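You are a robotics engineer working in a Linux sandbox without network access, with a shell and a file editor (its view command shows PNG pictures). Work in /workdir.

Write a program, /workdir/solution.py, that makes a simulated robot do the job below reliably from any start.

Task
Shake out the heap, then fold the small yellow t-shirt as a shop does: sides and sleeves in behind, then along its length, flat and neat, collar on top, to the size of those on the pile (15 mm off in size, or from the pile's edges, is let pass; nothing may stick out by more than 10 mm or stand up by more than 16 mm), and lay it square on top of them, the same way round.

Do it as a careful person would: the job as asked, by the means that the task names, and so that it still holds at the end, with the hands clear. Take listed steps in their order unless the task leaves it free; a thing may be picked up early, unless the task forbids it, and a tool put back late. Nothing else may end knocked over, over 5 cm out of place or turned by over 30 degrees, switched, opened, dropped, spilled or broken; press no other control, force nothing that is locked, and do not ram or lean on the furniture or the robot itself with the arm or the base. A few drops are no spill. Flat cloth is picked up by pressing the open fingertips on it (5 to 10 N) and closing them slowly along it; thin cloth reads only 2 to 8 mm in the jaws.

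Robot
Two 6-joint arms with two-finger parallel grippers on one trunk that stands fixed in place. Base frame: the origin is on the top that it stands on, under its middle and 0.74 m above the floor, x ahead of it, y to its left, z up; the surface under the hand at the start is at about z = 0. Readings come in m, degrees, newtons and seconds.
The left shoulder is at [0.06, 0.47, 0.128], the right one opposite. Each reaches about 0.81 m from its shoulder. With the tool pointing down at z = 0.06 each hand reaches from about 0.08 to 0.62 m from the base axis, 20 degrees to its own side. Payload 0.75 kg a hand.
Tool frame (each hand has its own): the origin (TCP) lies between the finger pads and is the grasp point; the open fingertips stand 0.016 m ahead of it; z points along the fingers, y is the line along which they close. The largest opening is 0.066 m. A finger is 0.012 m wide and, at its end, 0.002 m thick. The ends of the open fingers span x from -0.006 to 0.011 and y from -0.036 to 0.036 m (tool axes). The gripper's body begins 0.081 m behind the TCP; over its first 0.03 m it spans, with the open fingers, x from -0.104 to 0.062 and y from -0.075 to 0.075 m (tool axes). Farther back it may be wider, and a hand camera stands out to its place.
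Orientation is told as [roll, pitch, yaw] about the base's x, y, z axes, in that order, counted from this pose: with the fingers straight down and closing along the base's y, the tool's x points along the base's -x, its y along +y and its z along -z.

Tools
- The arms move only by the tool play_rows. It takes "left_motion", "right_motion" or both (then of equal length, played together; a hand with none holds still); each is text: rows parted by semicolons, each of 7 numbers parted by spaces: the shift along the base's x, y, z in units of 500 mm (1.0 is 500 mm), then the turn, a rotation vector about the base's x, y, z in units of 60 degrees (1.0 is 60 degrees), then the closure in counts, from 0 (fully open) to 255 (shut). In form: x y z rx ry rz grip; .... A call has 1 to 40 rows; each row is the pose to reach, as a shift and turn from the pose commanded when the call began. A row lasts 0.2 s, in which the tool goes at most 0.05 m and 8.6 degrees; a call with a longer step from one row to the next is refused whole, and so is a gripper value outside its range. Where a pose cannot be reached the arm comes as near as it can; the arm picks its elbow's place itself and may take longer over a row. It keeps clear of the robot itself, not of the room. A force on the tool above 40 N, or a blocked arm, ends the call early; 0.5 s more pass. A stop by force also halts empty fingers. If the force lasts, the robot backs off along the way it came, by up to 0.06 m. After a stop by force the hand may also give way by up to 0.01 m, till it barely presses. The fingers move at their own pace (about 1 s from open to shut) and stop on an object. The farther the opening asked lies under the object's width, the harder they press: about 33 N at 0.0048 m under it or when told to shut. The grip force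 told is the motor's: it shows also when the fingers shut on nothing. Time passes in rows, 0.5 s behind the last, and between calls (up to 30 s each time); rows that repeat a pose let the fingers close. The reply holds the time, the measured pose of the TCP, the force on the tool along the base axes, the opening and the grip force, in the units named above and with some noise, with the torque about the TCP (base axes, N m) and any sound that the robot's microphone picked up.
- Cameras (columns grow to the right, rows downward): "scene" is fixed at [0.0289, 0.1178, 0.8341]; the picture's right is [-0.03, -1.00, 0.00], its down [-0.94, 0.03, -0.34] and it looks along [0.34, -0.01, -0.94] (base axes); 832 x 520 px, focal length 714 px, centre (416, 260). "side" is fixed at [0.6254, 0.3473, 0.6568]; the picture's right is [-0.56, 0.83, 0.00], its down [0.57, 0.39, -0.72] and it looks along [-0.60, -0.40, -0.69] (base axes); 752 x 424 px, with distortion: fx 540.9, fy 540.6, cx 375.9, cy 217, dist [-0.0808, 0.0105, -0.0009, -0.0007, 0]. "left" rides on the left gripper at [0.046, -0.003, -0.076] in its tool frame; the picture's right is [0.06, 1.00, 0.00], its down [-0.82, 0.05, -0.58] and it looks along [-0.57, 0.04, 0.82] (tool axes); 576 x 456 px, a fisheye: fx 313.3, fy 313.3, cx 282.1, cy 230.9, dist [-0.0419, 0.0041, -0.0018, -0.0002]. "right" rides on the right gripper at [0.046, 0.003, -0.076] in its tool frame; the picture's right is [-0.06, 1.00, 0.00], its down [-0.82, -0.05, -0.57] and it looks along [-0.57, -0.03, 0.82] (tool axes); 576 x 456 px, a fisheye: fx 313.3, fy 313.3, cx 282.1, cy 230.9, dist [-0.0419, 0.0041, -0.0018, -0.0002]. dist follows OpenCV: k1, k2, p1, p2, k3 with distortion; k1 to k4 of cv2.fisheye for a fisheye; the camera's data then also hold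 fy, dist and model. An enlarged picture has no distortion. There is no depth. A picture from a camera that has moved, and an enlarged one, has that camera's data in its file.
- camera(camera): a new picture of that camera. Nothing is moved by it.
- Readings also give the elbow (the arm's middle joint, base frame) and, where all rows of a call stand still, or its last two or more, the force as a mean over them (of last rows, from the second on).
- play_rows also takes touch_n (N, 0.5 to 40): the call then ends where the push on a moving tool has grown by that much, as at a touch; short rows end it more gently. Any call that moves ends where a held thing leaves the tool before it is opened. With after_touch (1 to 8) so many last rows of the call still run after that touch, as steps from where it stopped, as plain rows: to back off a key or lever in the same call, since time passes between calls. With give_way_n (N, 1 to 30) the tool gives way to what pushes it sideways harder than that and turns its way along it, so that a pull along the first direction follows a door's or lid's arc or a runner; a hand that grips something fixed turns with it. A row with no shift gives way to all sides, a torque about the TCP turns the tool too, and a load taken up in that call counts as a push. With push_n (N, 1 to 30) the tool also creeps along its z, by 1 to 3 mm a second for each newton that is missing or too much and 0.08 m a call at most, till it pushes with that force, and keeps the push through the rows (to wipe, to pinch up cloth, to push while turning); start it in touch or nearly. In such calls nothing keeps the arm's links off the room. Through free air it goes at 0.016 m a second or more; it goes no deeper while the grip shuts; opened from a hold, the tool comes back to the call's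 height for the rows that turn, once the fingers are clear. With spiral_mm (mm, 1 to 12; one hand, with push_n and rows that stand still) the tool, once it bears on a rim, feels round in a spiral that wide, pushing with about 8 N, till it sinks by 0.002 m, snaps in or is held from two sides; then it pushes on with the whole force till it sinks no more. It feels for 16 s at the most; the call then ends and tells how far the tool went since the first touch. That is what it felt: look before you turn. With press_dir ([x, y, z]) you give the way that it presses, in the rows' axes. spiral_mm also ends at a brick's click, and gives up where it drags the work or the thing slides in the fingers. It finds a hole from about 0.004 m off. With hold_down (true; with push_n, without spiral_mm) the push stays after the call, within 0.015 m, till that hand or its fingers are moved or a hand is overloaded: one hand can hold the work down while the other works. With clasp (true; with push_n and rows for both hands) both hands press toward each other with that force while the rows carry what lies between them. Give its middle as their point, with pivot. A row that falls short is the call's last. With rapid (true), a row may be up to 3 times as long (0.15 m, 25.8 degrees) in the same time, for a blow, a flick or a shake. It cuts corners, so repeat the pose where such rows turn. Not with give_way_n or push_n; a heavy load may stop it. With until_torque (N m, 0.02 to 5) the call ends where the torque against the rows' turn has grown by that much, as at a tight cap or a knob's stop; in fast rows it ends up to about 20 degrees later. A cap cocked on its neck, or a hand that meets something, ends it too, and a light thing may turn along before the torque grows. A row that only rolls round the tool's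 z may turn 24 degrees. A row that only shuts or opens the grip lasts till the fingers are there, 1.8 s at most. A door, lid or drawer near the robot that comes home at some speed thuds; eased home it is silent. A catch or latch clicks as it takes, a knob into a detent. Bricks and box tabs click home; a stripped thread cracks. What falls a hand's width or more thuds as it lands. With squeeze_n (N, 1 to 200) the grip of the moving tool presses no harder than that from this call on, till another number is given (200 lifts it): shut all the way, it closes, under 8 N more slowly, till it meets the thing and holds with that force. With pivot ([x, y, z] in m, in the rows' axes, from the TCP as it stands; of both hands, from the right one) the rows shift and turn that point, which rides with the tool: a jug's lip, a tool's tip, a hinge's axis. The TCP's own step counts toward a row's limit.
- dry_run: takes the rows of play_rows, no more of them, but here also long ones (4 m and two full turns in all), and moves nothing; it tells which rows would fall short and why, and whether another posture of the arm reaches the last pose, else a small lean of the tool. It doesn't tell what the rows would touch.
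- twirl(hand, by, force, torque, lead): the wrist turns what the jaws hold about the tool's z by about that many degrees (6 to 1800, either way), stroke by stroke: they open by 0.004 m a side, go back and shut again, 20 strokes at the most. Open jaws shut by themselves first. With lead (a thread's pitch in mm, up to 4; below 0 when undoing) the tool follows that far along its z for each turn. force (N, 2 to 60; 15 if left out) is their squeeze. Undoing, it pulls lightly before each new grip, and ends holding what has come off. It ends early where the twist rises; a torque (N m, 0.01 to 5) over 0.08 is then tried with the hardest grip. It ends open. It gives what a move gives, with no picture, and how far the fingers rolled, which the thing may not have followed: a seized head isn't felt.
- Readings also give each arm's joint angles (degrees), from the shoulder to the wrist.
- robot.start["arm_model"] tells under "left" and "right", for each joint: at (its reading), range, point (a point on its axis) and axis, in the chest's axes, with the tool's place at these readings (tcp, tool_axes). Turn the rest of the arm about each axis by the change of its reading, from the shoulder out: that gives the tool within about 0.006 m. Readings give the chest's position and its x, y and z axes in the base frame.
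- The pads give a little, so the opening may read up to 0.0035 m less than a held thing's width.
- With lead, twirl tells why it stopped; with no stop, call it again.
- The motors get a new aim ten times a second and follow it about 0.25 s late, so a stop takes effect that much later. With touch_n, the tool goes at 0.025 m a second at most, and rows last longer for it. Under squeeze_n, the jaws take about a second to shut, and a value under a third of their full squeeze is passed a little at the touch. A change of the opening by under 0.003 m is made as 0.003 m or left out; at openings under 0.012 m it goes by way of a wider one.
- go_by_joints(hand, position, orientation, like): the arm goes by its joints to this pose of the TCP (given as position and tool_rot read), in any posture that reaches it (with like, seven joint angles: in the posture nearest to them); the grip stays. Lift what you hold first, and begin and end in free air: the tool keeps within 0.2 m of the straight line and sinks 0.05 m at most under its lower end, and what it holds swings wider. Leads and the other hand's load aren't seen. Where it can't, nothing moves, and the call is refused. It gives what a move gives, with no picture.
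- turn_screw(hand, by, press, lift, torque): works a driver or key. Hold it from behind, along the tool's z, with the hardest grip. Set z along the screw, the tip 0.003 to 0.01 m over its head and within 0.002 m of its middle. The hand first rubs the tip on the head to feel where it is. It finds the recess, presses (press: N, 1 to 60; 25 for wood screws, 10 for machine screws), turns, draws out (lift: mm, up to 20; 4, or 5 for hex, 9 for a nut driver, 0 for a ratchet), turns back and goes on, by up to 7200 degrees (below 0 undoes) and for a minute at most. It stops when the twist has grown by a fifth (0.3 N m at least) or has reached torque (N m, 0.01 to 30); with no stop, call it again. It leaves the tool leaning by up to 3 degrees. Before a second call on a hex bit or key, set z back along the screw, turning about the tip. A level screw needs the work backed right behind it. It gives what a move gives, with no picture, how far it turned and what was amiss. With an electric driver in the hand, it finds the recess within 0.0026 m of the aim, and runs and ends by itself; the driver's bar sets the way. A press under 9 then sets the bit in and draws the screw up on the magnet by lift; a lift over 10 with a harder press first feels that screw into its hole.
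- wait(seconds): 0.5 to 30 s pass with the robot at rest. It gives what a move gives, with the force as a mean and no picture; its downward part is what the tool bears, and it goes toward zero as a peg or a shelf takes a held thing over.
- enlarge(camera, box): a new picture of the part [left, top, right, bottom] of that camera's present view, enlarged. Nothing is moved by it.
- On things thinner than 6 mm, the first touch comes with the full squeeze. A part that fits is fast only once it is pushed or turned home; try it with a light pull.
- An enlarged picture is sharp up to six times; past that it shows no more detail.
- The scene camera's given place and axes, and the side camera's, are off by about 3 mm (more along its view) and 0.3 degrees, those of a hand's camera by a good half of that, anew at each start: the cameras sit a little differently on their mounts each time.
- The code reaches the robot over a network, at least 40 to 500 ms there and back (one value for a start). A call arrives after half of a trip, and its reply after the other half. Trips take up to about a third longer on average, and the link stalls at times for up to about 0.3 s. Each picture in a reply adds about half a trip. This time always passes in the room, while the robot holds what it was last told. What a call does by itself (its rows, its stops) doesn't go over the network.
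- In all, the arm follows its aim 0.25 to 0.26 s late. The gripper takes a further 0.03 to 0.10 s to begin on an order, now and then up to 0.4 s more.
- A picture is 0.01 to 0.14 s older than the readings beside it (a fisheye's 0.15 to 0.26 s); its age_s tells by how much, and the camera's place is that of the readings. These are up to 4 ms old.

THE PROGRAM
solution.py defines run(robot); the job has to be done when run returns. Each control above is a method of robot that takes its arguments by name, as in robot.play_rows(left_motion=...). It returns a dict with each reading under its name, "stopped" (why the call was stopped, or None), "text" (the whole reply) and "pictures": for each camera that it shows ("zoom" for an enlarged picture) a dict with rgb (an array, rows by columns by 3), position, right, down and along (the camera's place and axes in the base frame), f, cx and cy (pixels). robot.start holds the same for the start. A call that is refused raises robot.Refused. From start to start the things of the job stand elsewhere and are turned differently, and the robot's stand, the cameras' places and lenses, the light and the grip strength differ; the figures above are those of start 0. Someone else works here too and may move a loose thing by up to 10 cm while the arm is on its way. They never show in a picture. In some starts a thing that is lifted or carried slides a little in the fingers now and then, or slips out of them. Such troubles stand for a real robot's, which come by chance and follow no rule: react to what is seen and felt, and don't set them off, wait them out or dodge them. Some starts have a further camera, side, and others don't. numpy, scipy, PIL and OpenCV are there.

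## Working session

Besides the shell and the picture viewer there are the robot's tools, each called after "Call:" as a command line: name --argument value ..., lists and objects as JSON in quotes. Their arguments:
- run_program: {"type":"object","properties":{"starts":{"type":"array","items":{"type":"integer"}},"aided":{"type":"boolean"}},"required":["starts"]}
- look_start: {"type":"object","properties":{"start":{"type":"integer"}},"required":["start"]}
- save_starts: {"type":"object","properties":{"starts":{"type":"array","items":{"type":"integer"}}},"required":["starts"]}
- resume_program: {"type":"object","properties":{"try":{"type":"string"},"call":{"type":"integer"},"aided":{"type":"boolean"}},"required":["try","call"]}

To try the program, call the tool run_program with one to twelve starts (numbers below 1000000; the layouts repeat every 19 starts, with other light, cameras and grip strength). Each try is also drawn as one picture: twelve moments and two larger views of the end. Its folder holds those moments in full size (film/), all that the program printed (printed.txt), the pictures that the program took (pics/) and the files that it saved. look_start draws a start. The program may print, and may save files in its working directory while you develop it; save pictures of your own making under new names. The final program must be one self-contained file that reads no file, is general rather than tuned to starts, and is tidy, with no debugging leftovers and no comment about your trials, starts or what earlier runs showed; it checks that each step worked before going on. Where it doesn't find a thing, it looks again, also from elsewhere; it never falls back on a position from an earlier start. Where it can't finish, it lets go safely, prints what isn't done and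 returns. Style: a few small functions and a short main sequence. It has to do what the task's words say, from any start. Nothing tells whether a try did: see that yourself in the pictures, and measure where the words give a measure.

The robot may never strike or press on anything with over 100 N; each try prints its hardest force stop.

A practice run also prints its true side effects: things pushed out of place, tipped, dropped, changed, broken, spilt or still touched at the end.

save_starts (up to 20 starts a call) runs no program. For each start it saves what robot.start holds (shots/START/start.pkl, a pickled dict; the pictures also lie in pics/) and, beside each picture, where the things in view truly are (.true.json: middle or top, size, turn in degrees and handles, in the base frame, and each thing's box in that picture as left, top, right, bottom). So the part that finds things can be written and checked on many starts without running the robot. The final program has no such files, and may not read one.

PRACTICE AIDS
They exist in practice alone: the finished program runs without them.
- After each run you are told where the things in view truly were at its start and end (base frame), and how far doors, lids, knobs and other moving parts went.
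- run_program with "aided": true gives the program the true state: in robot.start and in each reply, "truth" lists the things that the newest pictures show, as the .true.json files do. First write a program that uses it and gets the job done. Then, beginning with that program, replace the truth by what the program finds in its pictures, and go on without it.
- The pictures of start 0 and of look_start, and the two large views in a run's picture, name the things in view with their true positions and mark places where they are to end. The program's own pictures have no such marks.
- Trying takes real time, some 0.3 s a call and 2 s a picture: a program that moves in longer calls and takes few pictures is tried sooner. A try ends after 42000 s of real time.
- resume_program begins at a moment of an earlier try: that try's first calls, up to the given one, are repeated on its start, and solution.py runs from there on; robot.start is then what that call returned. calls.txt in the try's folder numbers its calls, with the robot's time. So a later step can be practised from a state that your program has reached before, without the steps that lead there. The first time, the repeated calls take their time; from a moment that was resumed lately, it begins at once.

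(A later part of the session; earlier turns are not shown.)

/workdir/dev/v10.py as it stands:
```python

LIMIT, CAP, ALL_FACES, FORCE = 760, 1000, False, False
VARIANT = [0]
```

View /workdir/dev/m.png

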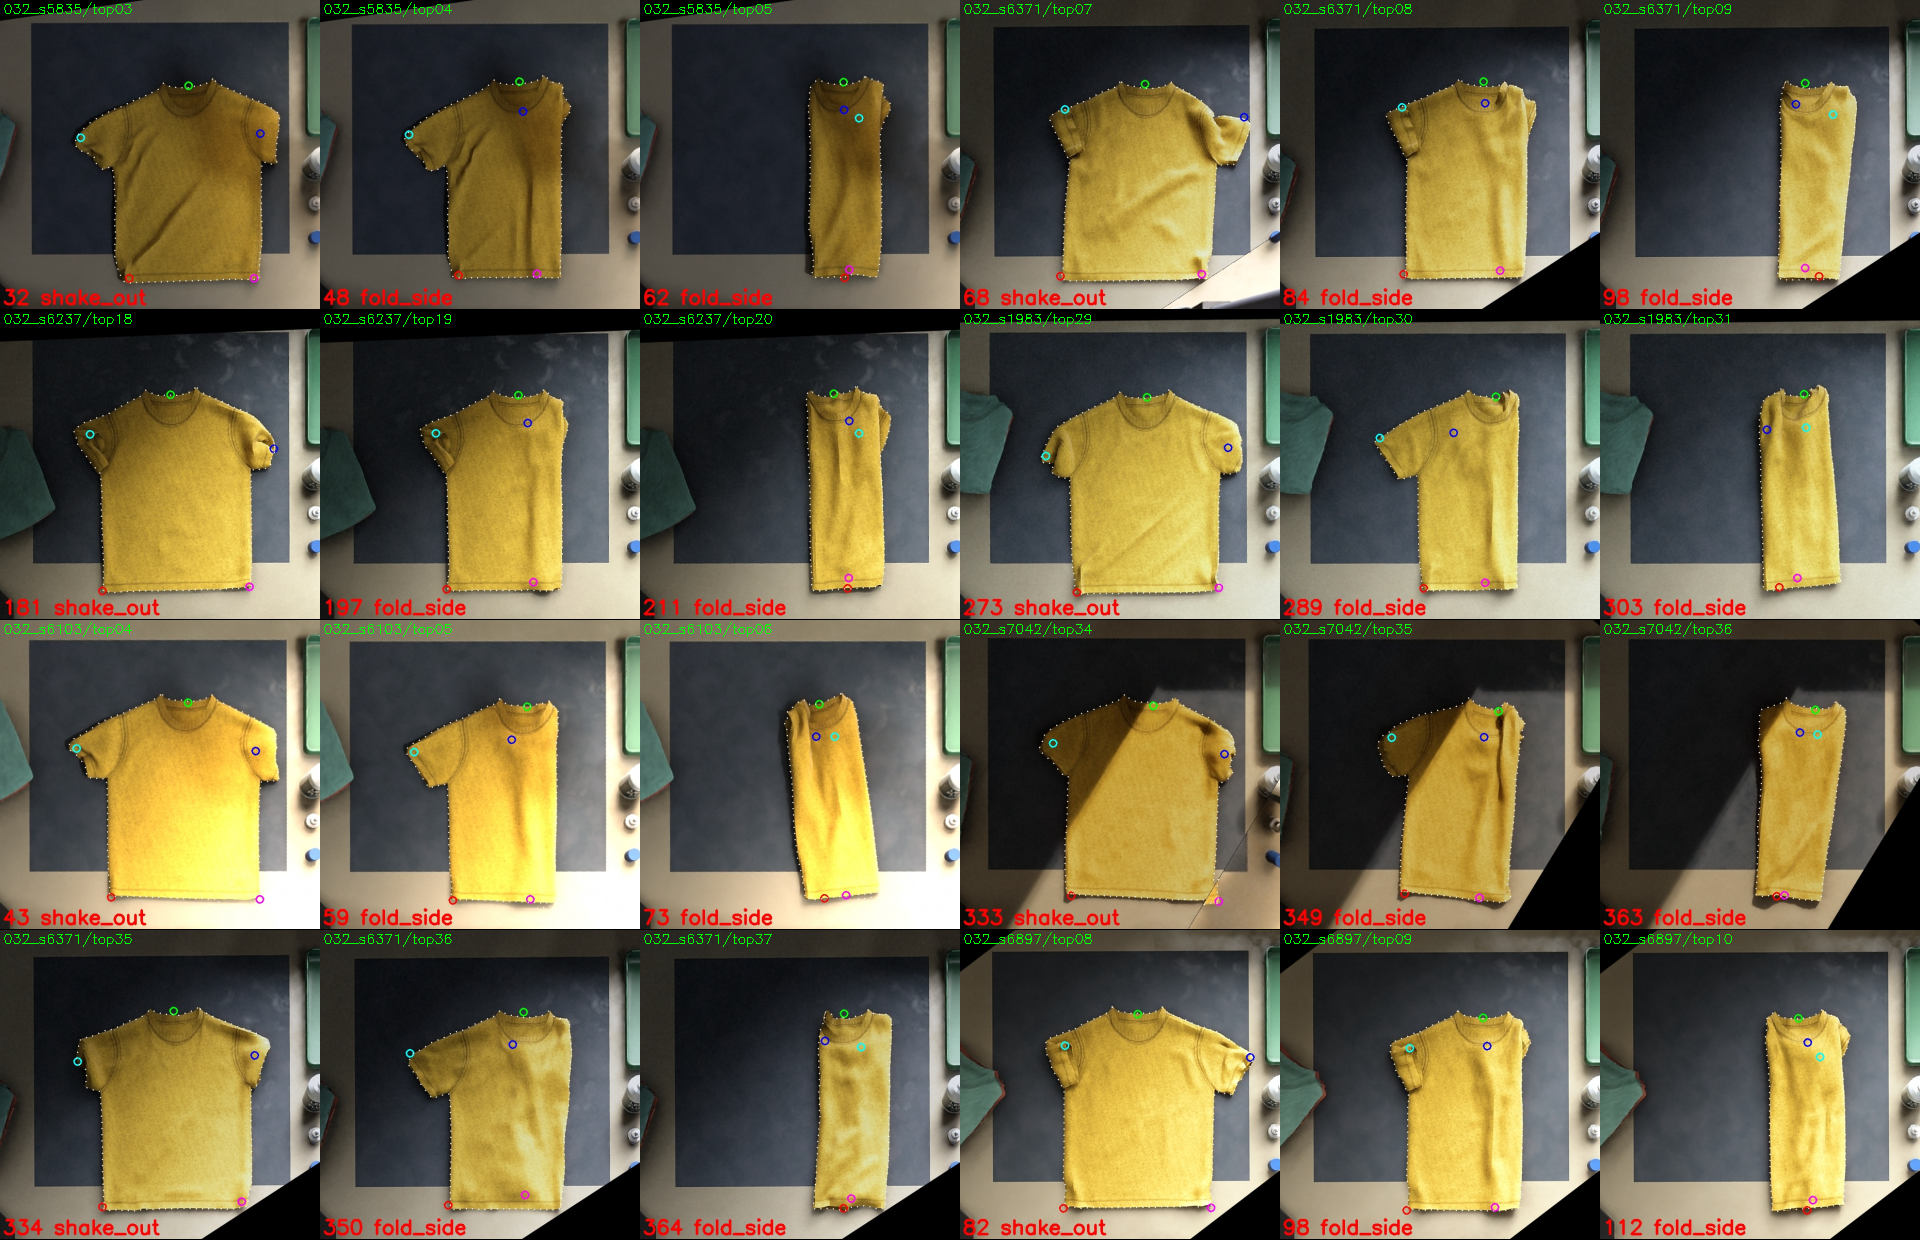

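```bash
cd /workdir; wc dev/core.py dev/job.py dev/dbg.py dev/v10.py
```

```text
  392  2109 17137 dev/core.py
  566  3800 29957 dev/job.py
  125   884  7767 dev/dbg.py
    3    12    70 dev/v10.py
 1086  6805 54931 total
```

```bash
cd /workdir; cat dev/core.py
```

```text
from contextlib import suppress

import cv2
import numpy as np
from scipy import ndimage, optimize
from scipy.spatial.transform import Rotation as Rot

HANDS = ('left', 'right')
SIDE = {'left': 1, 'right': -1}
DOWN = np.array([0.0, 0.0, -1.0])
TIP = 0.016                      # fingertips ahead of the TCP
UPPER, FORE, HAND = 0.306, 0.30, 0.20
JAWS = 0.066
LEANS = np.array(sorted(np.arange(-40, 100, 0.5), key=abs))


class Mishap(Exception):
    """A step did not go as planned."""


# ---------------------------------------------------------------- geometry

def unit(v):
    return np.asarray(v, float) / (np.linalg.norm(v, axis=-1, keepdims=True) + 1e-12)


def dist(a, b):
    return np.linalg.norm(np.subtract(a, b), axis=-1)


def heading(v):
    return np.degrees(np.arctan2(v[1], v[0]))


def toward(deg):
    return np.array([np.cos(np.radians(deg)), np.sin(np.radians(deg))])


def near_angle(deg, to, period=360):
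    return to + (deg - to + period / 2) % period - period / 2


def placed(frame, points):
    """Points given as (ahead, left) in a frame (x, y, heading), in the base frame."""
    return np.asarray(points) @ [toward(frame[2]), toward(frame[2] + 90)] + frame[:2]


def within(frame, points):
    return (np.asarray(points) - frame[:2]) @ np.transpose([toward(frame[2]), toward(frame[2] + 90)])


def shifted(frame, ahead, left):
    return np.array([*placed(frame, (ahead, left)), frame[2]])


def close_to(frame, goal, metres, degrees):
    return dist(frame[:2], goal[:2]) < metres and abs(frame[2] - goal[2]) < degrees


def dotted(corners, gap=0.01):
    return np.vstack([np.linspace(a, b, max(1, round(dist(a, b) / gap)), endpoint=False)
                      for a, b in zip(corners[:-1], corners[1:])])


# ---------------------------------------------------------------- arms

def spot(xy, z, yaw, tilt=(0, 0)):
    """A waypoint: the fingertips' place, the yaw, and the way the fingers lean (degrees along x, y)."""
    return np.array([xy[0], xy[1], z, yaw, tilt[0], tilt[1]], float)


def tilted(tilt):
    return Rot.from_rotvec(np.asarray(tilt) @ [[0, -1, 0], [1, 0, 0]], degrees=True)


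class Arms:
    """Moves the fingertips along waypoints, leaning the tool outward as far as the reach needs."""

    def __init__(self, robot):
        self.robot, self.reading = robot, robot.start
        self.shoulder = {h: np.add(robot.start['chest position'], robot.start['arm_model'][h]['point'][1])
                         for h in HANDS}
        self.gap = {h: JAWS for h in HANDS}
        self.pose, self.spot = {}, {}
        for h in HANDS:
            self.take_reading(h)

    def fingertips(self, h):
        rot = Rot.from_euler('xyz', self.reading[h + '_tool_rot'], True)
        return self.reading[h + '_position'] + TIP * rot.apply(DOWN), rot

    def take_reading(self, h):
        tips, rot = self.fingertips(h)
        z = rot.apply(DOWN)
        tilt = unit(z[:2]) * np.degrees(np.arccos(min(1, -z[2])))
        yaw = (tilted(tilt).inv() * rot).as_rotvec(degrees=True)[2]
        self.pose[h], self.spot[h] = (tips - TIP * z, rot), spot(tips, tips[2], near_angle(yaw, self.azimuth(h, tips)), tilt)

    def assume(self, h, w):
        """Count further moves from this waypoint."""
        self.pose[h], self.spot[h] = self.pose_at(h, w), w

    def azimuth(self, h, xy):
        return heading(xy[:2] - self.shoulder[h][:2])

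    def radius(self, h, xy):
        return dist(xy[:2], self.shoulder[h][:2])

    def pose_at(self, h, w):
        rots = tilted(w[4:] + LEANS[:, None] * toward(self.azimuth(h, w)))
        z = rots.apply(DOWN)
        wrist = w[:3] - (HAND + TIP) * z - self.shoulder[h]
        d = np.linalg.norm(wrist, axis=1)
        rise = np.arcsin(wrist[:, 2] / d) + np.arccos(np.minimum(1, (UPPER ** 2 + d ** 2 - FORE ** 2) / (2 * UPPER * d)))
        elbow = UPPER * np.c_[unit(wrist[:, :2]) * np.cos(rise)[:, None], np.sin(rise)]
        beyond = np.maximum(0, d - 0.585)
        cramped = ((unit(wrist - elbow) * z).sum(1) < -0.5) | (rise > np.radians(111))
        k = np.argmin(beyond + cramped)
        return w[:3] - TIP * z[k] - beyond[k] * unit(wrist[k]), rots[k] * Rot.from_euler('z', w[3], True)

    def call(self, control, hands, **arguments):
        try:
            self.reading = control(**arguments)
        except self.robot.Refused as refusal:
            for h in hands:
                self.take_reading(h)
            raise Mishap(f'a move was refused: {refusal}')

    def play(self, rows, **options):
        """rows: for each hand a list of (waypoint, opening)."""
        empty = not any(map(self.holds, rows)) or 'push_n' in options
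        for first in range(0, len(next(iter(rows.values()))), 40):
            motions = {}
            for h in rows:
                (p0, rot0), lines = self.pose[h], []
                for self.spot[h], self.gap[h] in rows[h][first:first + 40]:
                    p, rot = self.pose[h] = self.pose_at(h, self.spot[h])
                    numbers = [*(p - p0) / 0.5, *(rot * rot0.inv()).as_rotvec(degrees=True) / 60]
                    lines.append(' '.join(f'{v:.5f}' for v in numbers) + f' {255 * (1 - self.gap[h] / JAWS):.0f}')
                motions[h + '_motion'] = '; '.join(lines)
            self.call(self.robot.play_rows, rows, **motions, **options)
            if self.reading['stopped'] or 'out of reach' in self.reading['text']:
                for h in rows:
                    self.take_reading(h)
            if self.reading['stopped'] and not (empty and 'left the tool' in self.reading['stopped']):
                raise Mishap(self.reading['stopped'])

    def move(self, ways, step=0.045, gap=None, **options):
        """ways: for each hand as many waypoints; step: the longest row, for all legs or leg by leg."""
        rows = {h: [self.spot[h]] for h in ways}
        most = np.radians(24 if options.get('rapid') else 8)
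        for leg, longest in enumerate(np.broadcast_to(step, len(next(iter(ways.values()))))):
            for n in range(1, 80):
                lines = {h: np.linspace(rows[h][-1], ways[h][leg], n + 1) for h in ways}
                poses = [[self.pose_at(h, w) for w in lines[h]] for h in ways]
                if all(dist(a[0], b[0]) <= longest and (b[1] * a[1].inv()).magnitude() <= most
                       for line in poses for a, b in zip(line, line[1:])):
                    break
            for h in ways:
                rows[h].extend(lines[h][1:])
        self.play({h: [(w, self.gap[h] if gap is None else gap) for w in rows[h][1:]] for h in ways}, **options)

    def jump(self, h, w):
        self.assume(h, w)
        p, rot = self.pose[h]
        self.call(self.robot.go_by_joints, [h], hand=h, position=p.tolist(), orientation=rot.as_euler('xyz', True).tolist())

    def holds(self, h):
        return 0.0004 < self.reading[h + '_grip_width'] and self.gap[h] == 0

    def lag(self, h):
        return np.r_[self.pose[h][0] - self.reading[h + '_position'], 0, 0, 0]


PARK = {'left': spot((0.28, 0.47), 0.2, 0), 'right': spot((0.2, -0.3), 0.2, 50)}


def raised(w, z):
    return spot(w, z, w[3], w[4:])


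def park(arms, hands=HANDS):
    arms.move({h: [raised(arms.spot[h], max(0.13, arms.spot[h][2])), PARK[h]] for h in hands})
    for h in hands:
        arms.jump(h, PARK[h])


def let_go(arms, hands=HANDS, gap=0.04):
    arms.play({h: [(arms.spot[h], gap)] for h in hands})


def clear_hands(arms):
    let_go(arms, gap=0.05)
    park(arms)


def rocked(w, degrees):
    return spot(w, w[2], w[3], w[4:] + degrees * toward(w[3] + 90))


def level(arms, h, w, play):
    """The waypoint, leant and if need be turned so that the fingertips are level and can rock by so many degrees."""
    def uneven(choice):
        return abs(sum(arms.pose_at(h, rocked(choice, degrees))[1].apply([0, 1, 0])[2] for degrees in (play, -play)))
    swing = near_angle(arms.azimuth(h, w), w[3], 180) - w[3]
    choices = [spot(w, w[2], yaw, w[4:] + lean * toward(yaw)) for yaw in w[3] + swing * np.linspace(0, 1, 7)
               for lean in sorted(range(-35, 36, 5), key=abs)]
    return next((c for c in choices if uneven(c) < (0.04 if play else 0.12)), w)


def settle(arms, spots):
    """Feel the cloth with either fingertip in turn; gives the waypoints at which both bear on it alike."""
    spots, felt = {h: w + arms.lag(h) * [1, 1, 0, 0, 0, 0] for h, w in spots.items()}, []
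    arms.move({h: [raised(rocked(w, 7), w[2] + up) for up in (0.025, 0.011)] for h, w in spots.items()}, 0.01)
    for h, w in spots.items():
        arms.assume(h, rocked(w, 7))
    for rows in [7] * 7, [3.5, 0, -3.5] + [-7] * 4:
        arms.move({h: [rocked(w, degrees) for degrees in rows] for h, w in spots.items()}, push_n=5, press_dir=DOWN.tolist())
        felt.append({h: arms.fingertips(h) for h in spots})
    for h, w in spots.items():
        (z0, slope0), (z1, slope1) = ((tips[h][0][2], tips[h][1].apply([0, 1, 0])[2]) for tips in felt)
        spots[h] = rocked(w, 7 * np.clip((z1 - z0) / (arms.gap[h] / 2 + 0.002) / (abs(slope1 - slope0) + 1e-6), -1, 1))
        note('settle', h, z0 * 1000, z1 * 1000, np.degrees([slope0, slope1]), spots[h][4:] - w[4:], (felt[1][h][0][:2] - w[:2]) * 1000)  # DBG
    return spots


def shut(arms, spots, push):
    for _ in range(3):
        arms.play({h: [(v, arms.gap[h]) for v in ((arms.spot[h] + w) / 2, w, w, w, w)] + [(w, 0)] for h, w in spots.items()},
                  push_n=push, press_dir=DOWN.tolist())
        if not arms.reading['stopped']:
            break


def touch_down(arms, spots, gap, evenly):
    spots = {h: level(arms, h, raised(w, w[2] + 0.003), 7 * evenly) for h, w in spots.items()}
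    arms.move({h: [raised(w, 0.13), raised(w, w[2] + 0.03), raised(w, w[2] + 0.03 * evenly)] for h, w in spots.items()},
              [0.048, 0.045, 0.015], gap)
    return settle(arms, spots) if evenly else spots


def pinch(arms, spots, gap=0.04, middle=None, evenly=False):
    """Press the open fingertips on the cloth and shut them; after a miss try wider, and nearer the middle if given."""
    spots = touch_down(arms, spots, gap, evenly)
    for wider in 0.008, 0.016, 0.016:
        shut(arms, spots, 8)
        spots = {h: w for h, w in spots.items() if arms.reading[h + '_grip_width'] < 0.0012}
        if not spots:
            return
        arms.play({h: [(raised(w, w[2] + 0.045), opening) for opening in (0, 0, min(JAWS, gap + wider))] for h, w in spots.items()})
        if middle is not None:
            spots = {h: np.r_[w[:2] + 0.01 * unit(middle - w[:2]), w[2:]] for h, w in spots.items()}
        arms.move({h: [w] for h, w in spots.items()}, 0.015)
    raise Mishap('the fingers caught no cloth')


def posed(hold, frame, z=0, shift=(0, 0), tilt=(0, 0)):
    """The hands' waypoints for a hold, which gives them within a frame."""
    return {h: spot(placed(frame, w[:2] + shift), w[2] + z, w[3] + frame[2], placed((0, 0, frame[2]), w[4:] + tilt))
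            for h, w in hold.items()}


def carry(arms, hold, stations, step=0.04, trim=0, **options):
    """Move a hold through stations; trim is the share of the hands' present lag to make up for."""
    arms.move({h: [posed(hold, *station)[h] + trim * arms.lag(h) for station in stations] for h in hold}, step, **options)
    if any(arms.gap[h] == 0 and not arms.holds(h) for h in hold):
        raise Mishap('the cloth slipped from the fingers')


# ---------------------------------------------------------------- seeing

def project(cam, points):
    d = np.asarray(points, float) - cam['position']
    x, y, z = d @ cam['right'], d @ cam['down'], d @ cam['along']
    if cam.get('model') == 'fisheye':
        r = np.hypot(x, y) + 1e-9
        a = np.arctan2(r, z)
        s = a * np.polyval([*cam['dist'][::-1], 1], a * a) / r
    else:
        s = 1 / np.maximum(z, 1e-3)
        if cam.get('model') == 'radial':
            s = s * np.polyval([*cam['dist'][1::-1], 1], (x * x + y * y) * s * s)
    return np.stack([cam['f'] * x * s + cam['cx'], cam['f'] * y * s + cam['cy']], -1)


MAP_CORNER, MAP_SIZE = np.array([0.70, 0.65]), (900, 660)      # a plan of the table, 1 mm a pixel


def to_map(xy):
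    return (MAP_CORNER - xy)[..., ::-1] * 1000


def from_map(uv):
    return MAP_CORNER - np.asarray(uv)[..., ::-1] / 1000


GRID = from_map(np.dstack(np.meshgrid(*map(np.arange, MAP_SIZE))))


def plan_view(cam, z, grid=GRID):
    uv = project(cam, np.dstack([grid, np.full(grid.shape[:2], z)]))
    return cv2.remap(cam['rgb'], uv.astype('f4'), None, cv2.INTER_LINEAR)


def sample(plan, xy):
    return ndimage.map_coordinates(plan, np.moveaxis(to_map(xy), -1, 0)[::-1], order=1, mode='nearest')


def largest(maybe, sure):
    maybe = cv2.morphologyEx(maybe.astype('u1'), cv2.MORPH_OPEN, np.ones((3, 3)))
    n, parts = cv2.connectedComponents(cv2.morphologyEx(maybe, cv2.MORPH_CLOSE, np.ones((5, 5))))
    sizes = np.bincount(parts[sure & (parts > 0)], minlength=n)
    return ndimage.binary_fill_holes((parts == np.argmax(sizes)) & (sizes.max() > 2000))


def channels(rgb, blur):
    return cv2.GaussianBlur(rgb.astype('f4'), (0, 0), blur).transpose(2, 0, 1)


def yellowness(rgb, blur):
    r, g, b = channels(rgb, blur)
    return (np.minimum(r, g) - b) / (np.maximum(r, g) + 12) * ((g > 0.45 * r) & (g < 1.1 * r))


def yellow(plan, first):
    """The largest yellow patch; pale or glaring cloth counts where the table looked paler in the first plan."""
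    now, table = yellowness(plan, 1), yellowness(first, 2)
    table[ndimage.maximum_filter(table, 21) > 0.45] = 0
    least = ndimage.maximum_filter(table, 7).clip(0.04) + np.interp(plan[..., 0], [170, 215], [0.2, 0.07])
    return largest((now > 0.38) | (now > least) & (abs(GRID[..., 1] - 0.07) < 0.25), now > 0.38)


def green(plan, _):
    r, g, b = channels(plan, 2)
    tint = (g - 0.65 * r - 0.35 * b) / (g + 6)
    mask = (tint > np.median(tint[g > 0]) + 0.1) & (GRID[..., 1] > 0)
    return largest(mask, mask)


class Patch:
    """A shape on the table: its outline, and the distance from it (negative inside)."""

    def __init__(self, mask):
        self.area = mask.sum() / 1e6
        self.middle = GRID[mask].mean(0)
        self.outline = from_map(max(cv2.findContours(mask.astype('u1'), cv2.RETR_EXTERNAL, cv2.CHAIN_APPROX_NONE)[0], key=len)[:, 0])
        self.field = (ndimage.distance_transform_edt(~mask) - ndimage.distance_transform_edt(mask)) / 1000

    def off(self, xy):
        return sample(self.field, xy)

    def nearest(self, xy):
        return self.outline[np.argmin(dist(self.outline, xy))]

    def tip(self, score, inset=0.016):
        """A point just inside the outline where the score is highest."""
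        end = self.outline[np.argmax(score)]
        return end + inset * unit(GRID[(dist(GRID, end) < 0.035) & (self.field < 0)].mean(0) - end)


class Pattern:
    """A symmetric outline, given by the named parts of its left half, in order from far to near."""

    def __init__(self, **half):
        half = {name: dotted(corners, 0.005 if name == 'collar' else 0.012) for name, corners in half.items()}
        self.parts = {name: np.vstack([points, points * [1, -1]]) for name, points in half.items()}
        line = np.vstack(list(half.values()))
        beside = line + 0.022 * unit(np.gradient(line, axis=0)) @ [[0, -1], [1, 0]]
        self.points, self.around = (np.vstack([points, points * [1, -1]]) for points in (line, beside[::2]))

    def fit(self, patch, headings=range(-180, 180, 4)):
        """The frame in which the pattern best matches the patch, and how much of each part matches."""
        def misfit(angle):
            on, around = (placed((0, 0, angle), points) for points in (self.points, self.around))
            origins = np.vstack([patch.outline[::6] - anchor for anchor in (on[0], on[-1])])
            cost = (np.minimum(abs(patch.off(origins[:, None] + on)), 0.015).mean(1)
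                    + np.clip(0.008 - patch.off(origins[:, None] + around), 0, 0.025).mean(1))
            return cost.min(), *origins[np.argmin(cost)], angle
        frame = optimize.least_squares(lambda f: patch.off(placed(f, self.points)), min(map(misfit, headings))[1:],
                                       loss='cauchy', f_scale=0.004, x_scale=[0.01, 0.01, 3]).x
        return frame, {name: np.mean(abs(patch.off(placed(frame, part))) < 0.01) for name, part in self.parts.items()}


# The flat shirt as (ahead, left) from the top of its collar, and a folded one from its middle.
CUFF, ARMPIT, HEM = (-0.105, 0.232), (-0.168, 0.147), (-0.385, 0.145)
SHIRT = Pattern(collar=[(-0.011, 0), (-0.008, 0.03), (0, 0.05), (-0.012, 0.06), (-0.02, 0.077)],
                shoulders=[(-0.02, 0.077), (-0.042, 0.125), (-0.07, 0.18)],
                sleeves=[(-0.07, 0.18), CUFF, (-0.178, 0.184), ARMPIT], sides=[ARMPIT, HEM], hem=[HEM, (HEM[0], 0)])
BODY = Pattern(sides=[(-0.22, HEM[1]), HEM], hem=[HEM, (HEM[0], 0)])
FOLDED = Pattern(collar=[(0.089, 0), (0.09, 0.03), (0.094, 0.046), (0.087, 0.054), (0.08, 0.073), (0.068, 0.084)],
                 sides=[(0.068, 0.084), (0.053, 0.085), (-0.078, 0.08)],
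                 fold=[(-0.078, 0.08), (-0.091, 0.066), (-0.098, 0.018), (-0.098, 0)])
```

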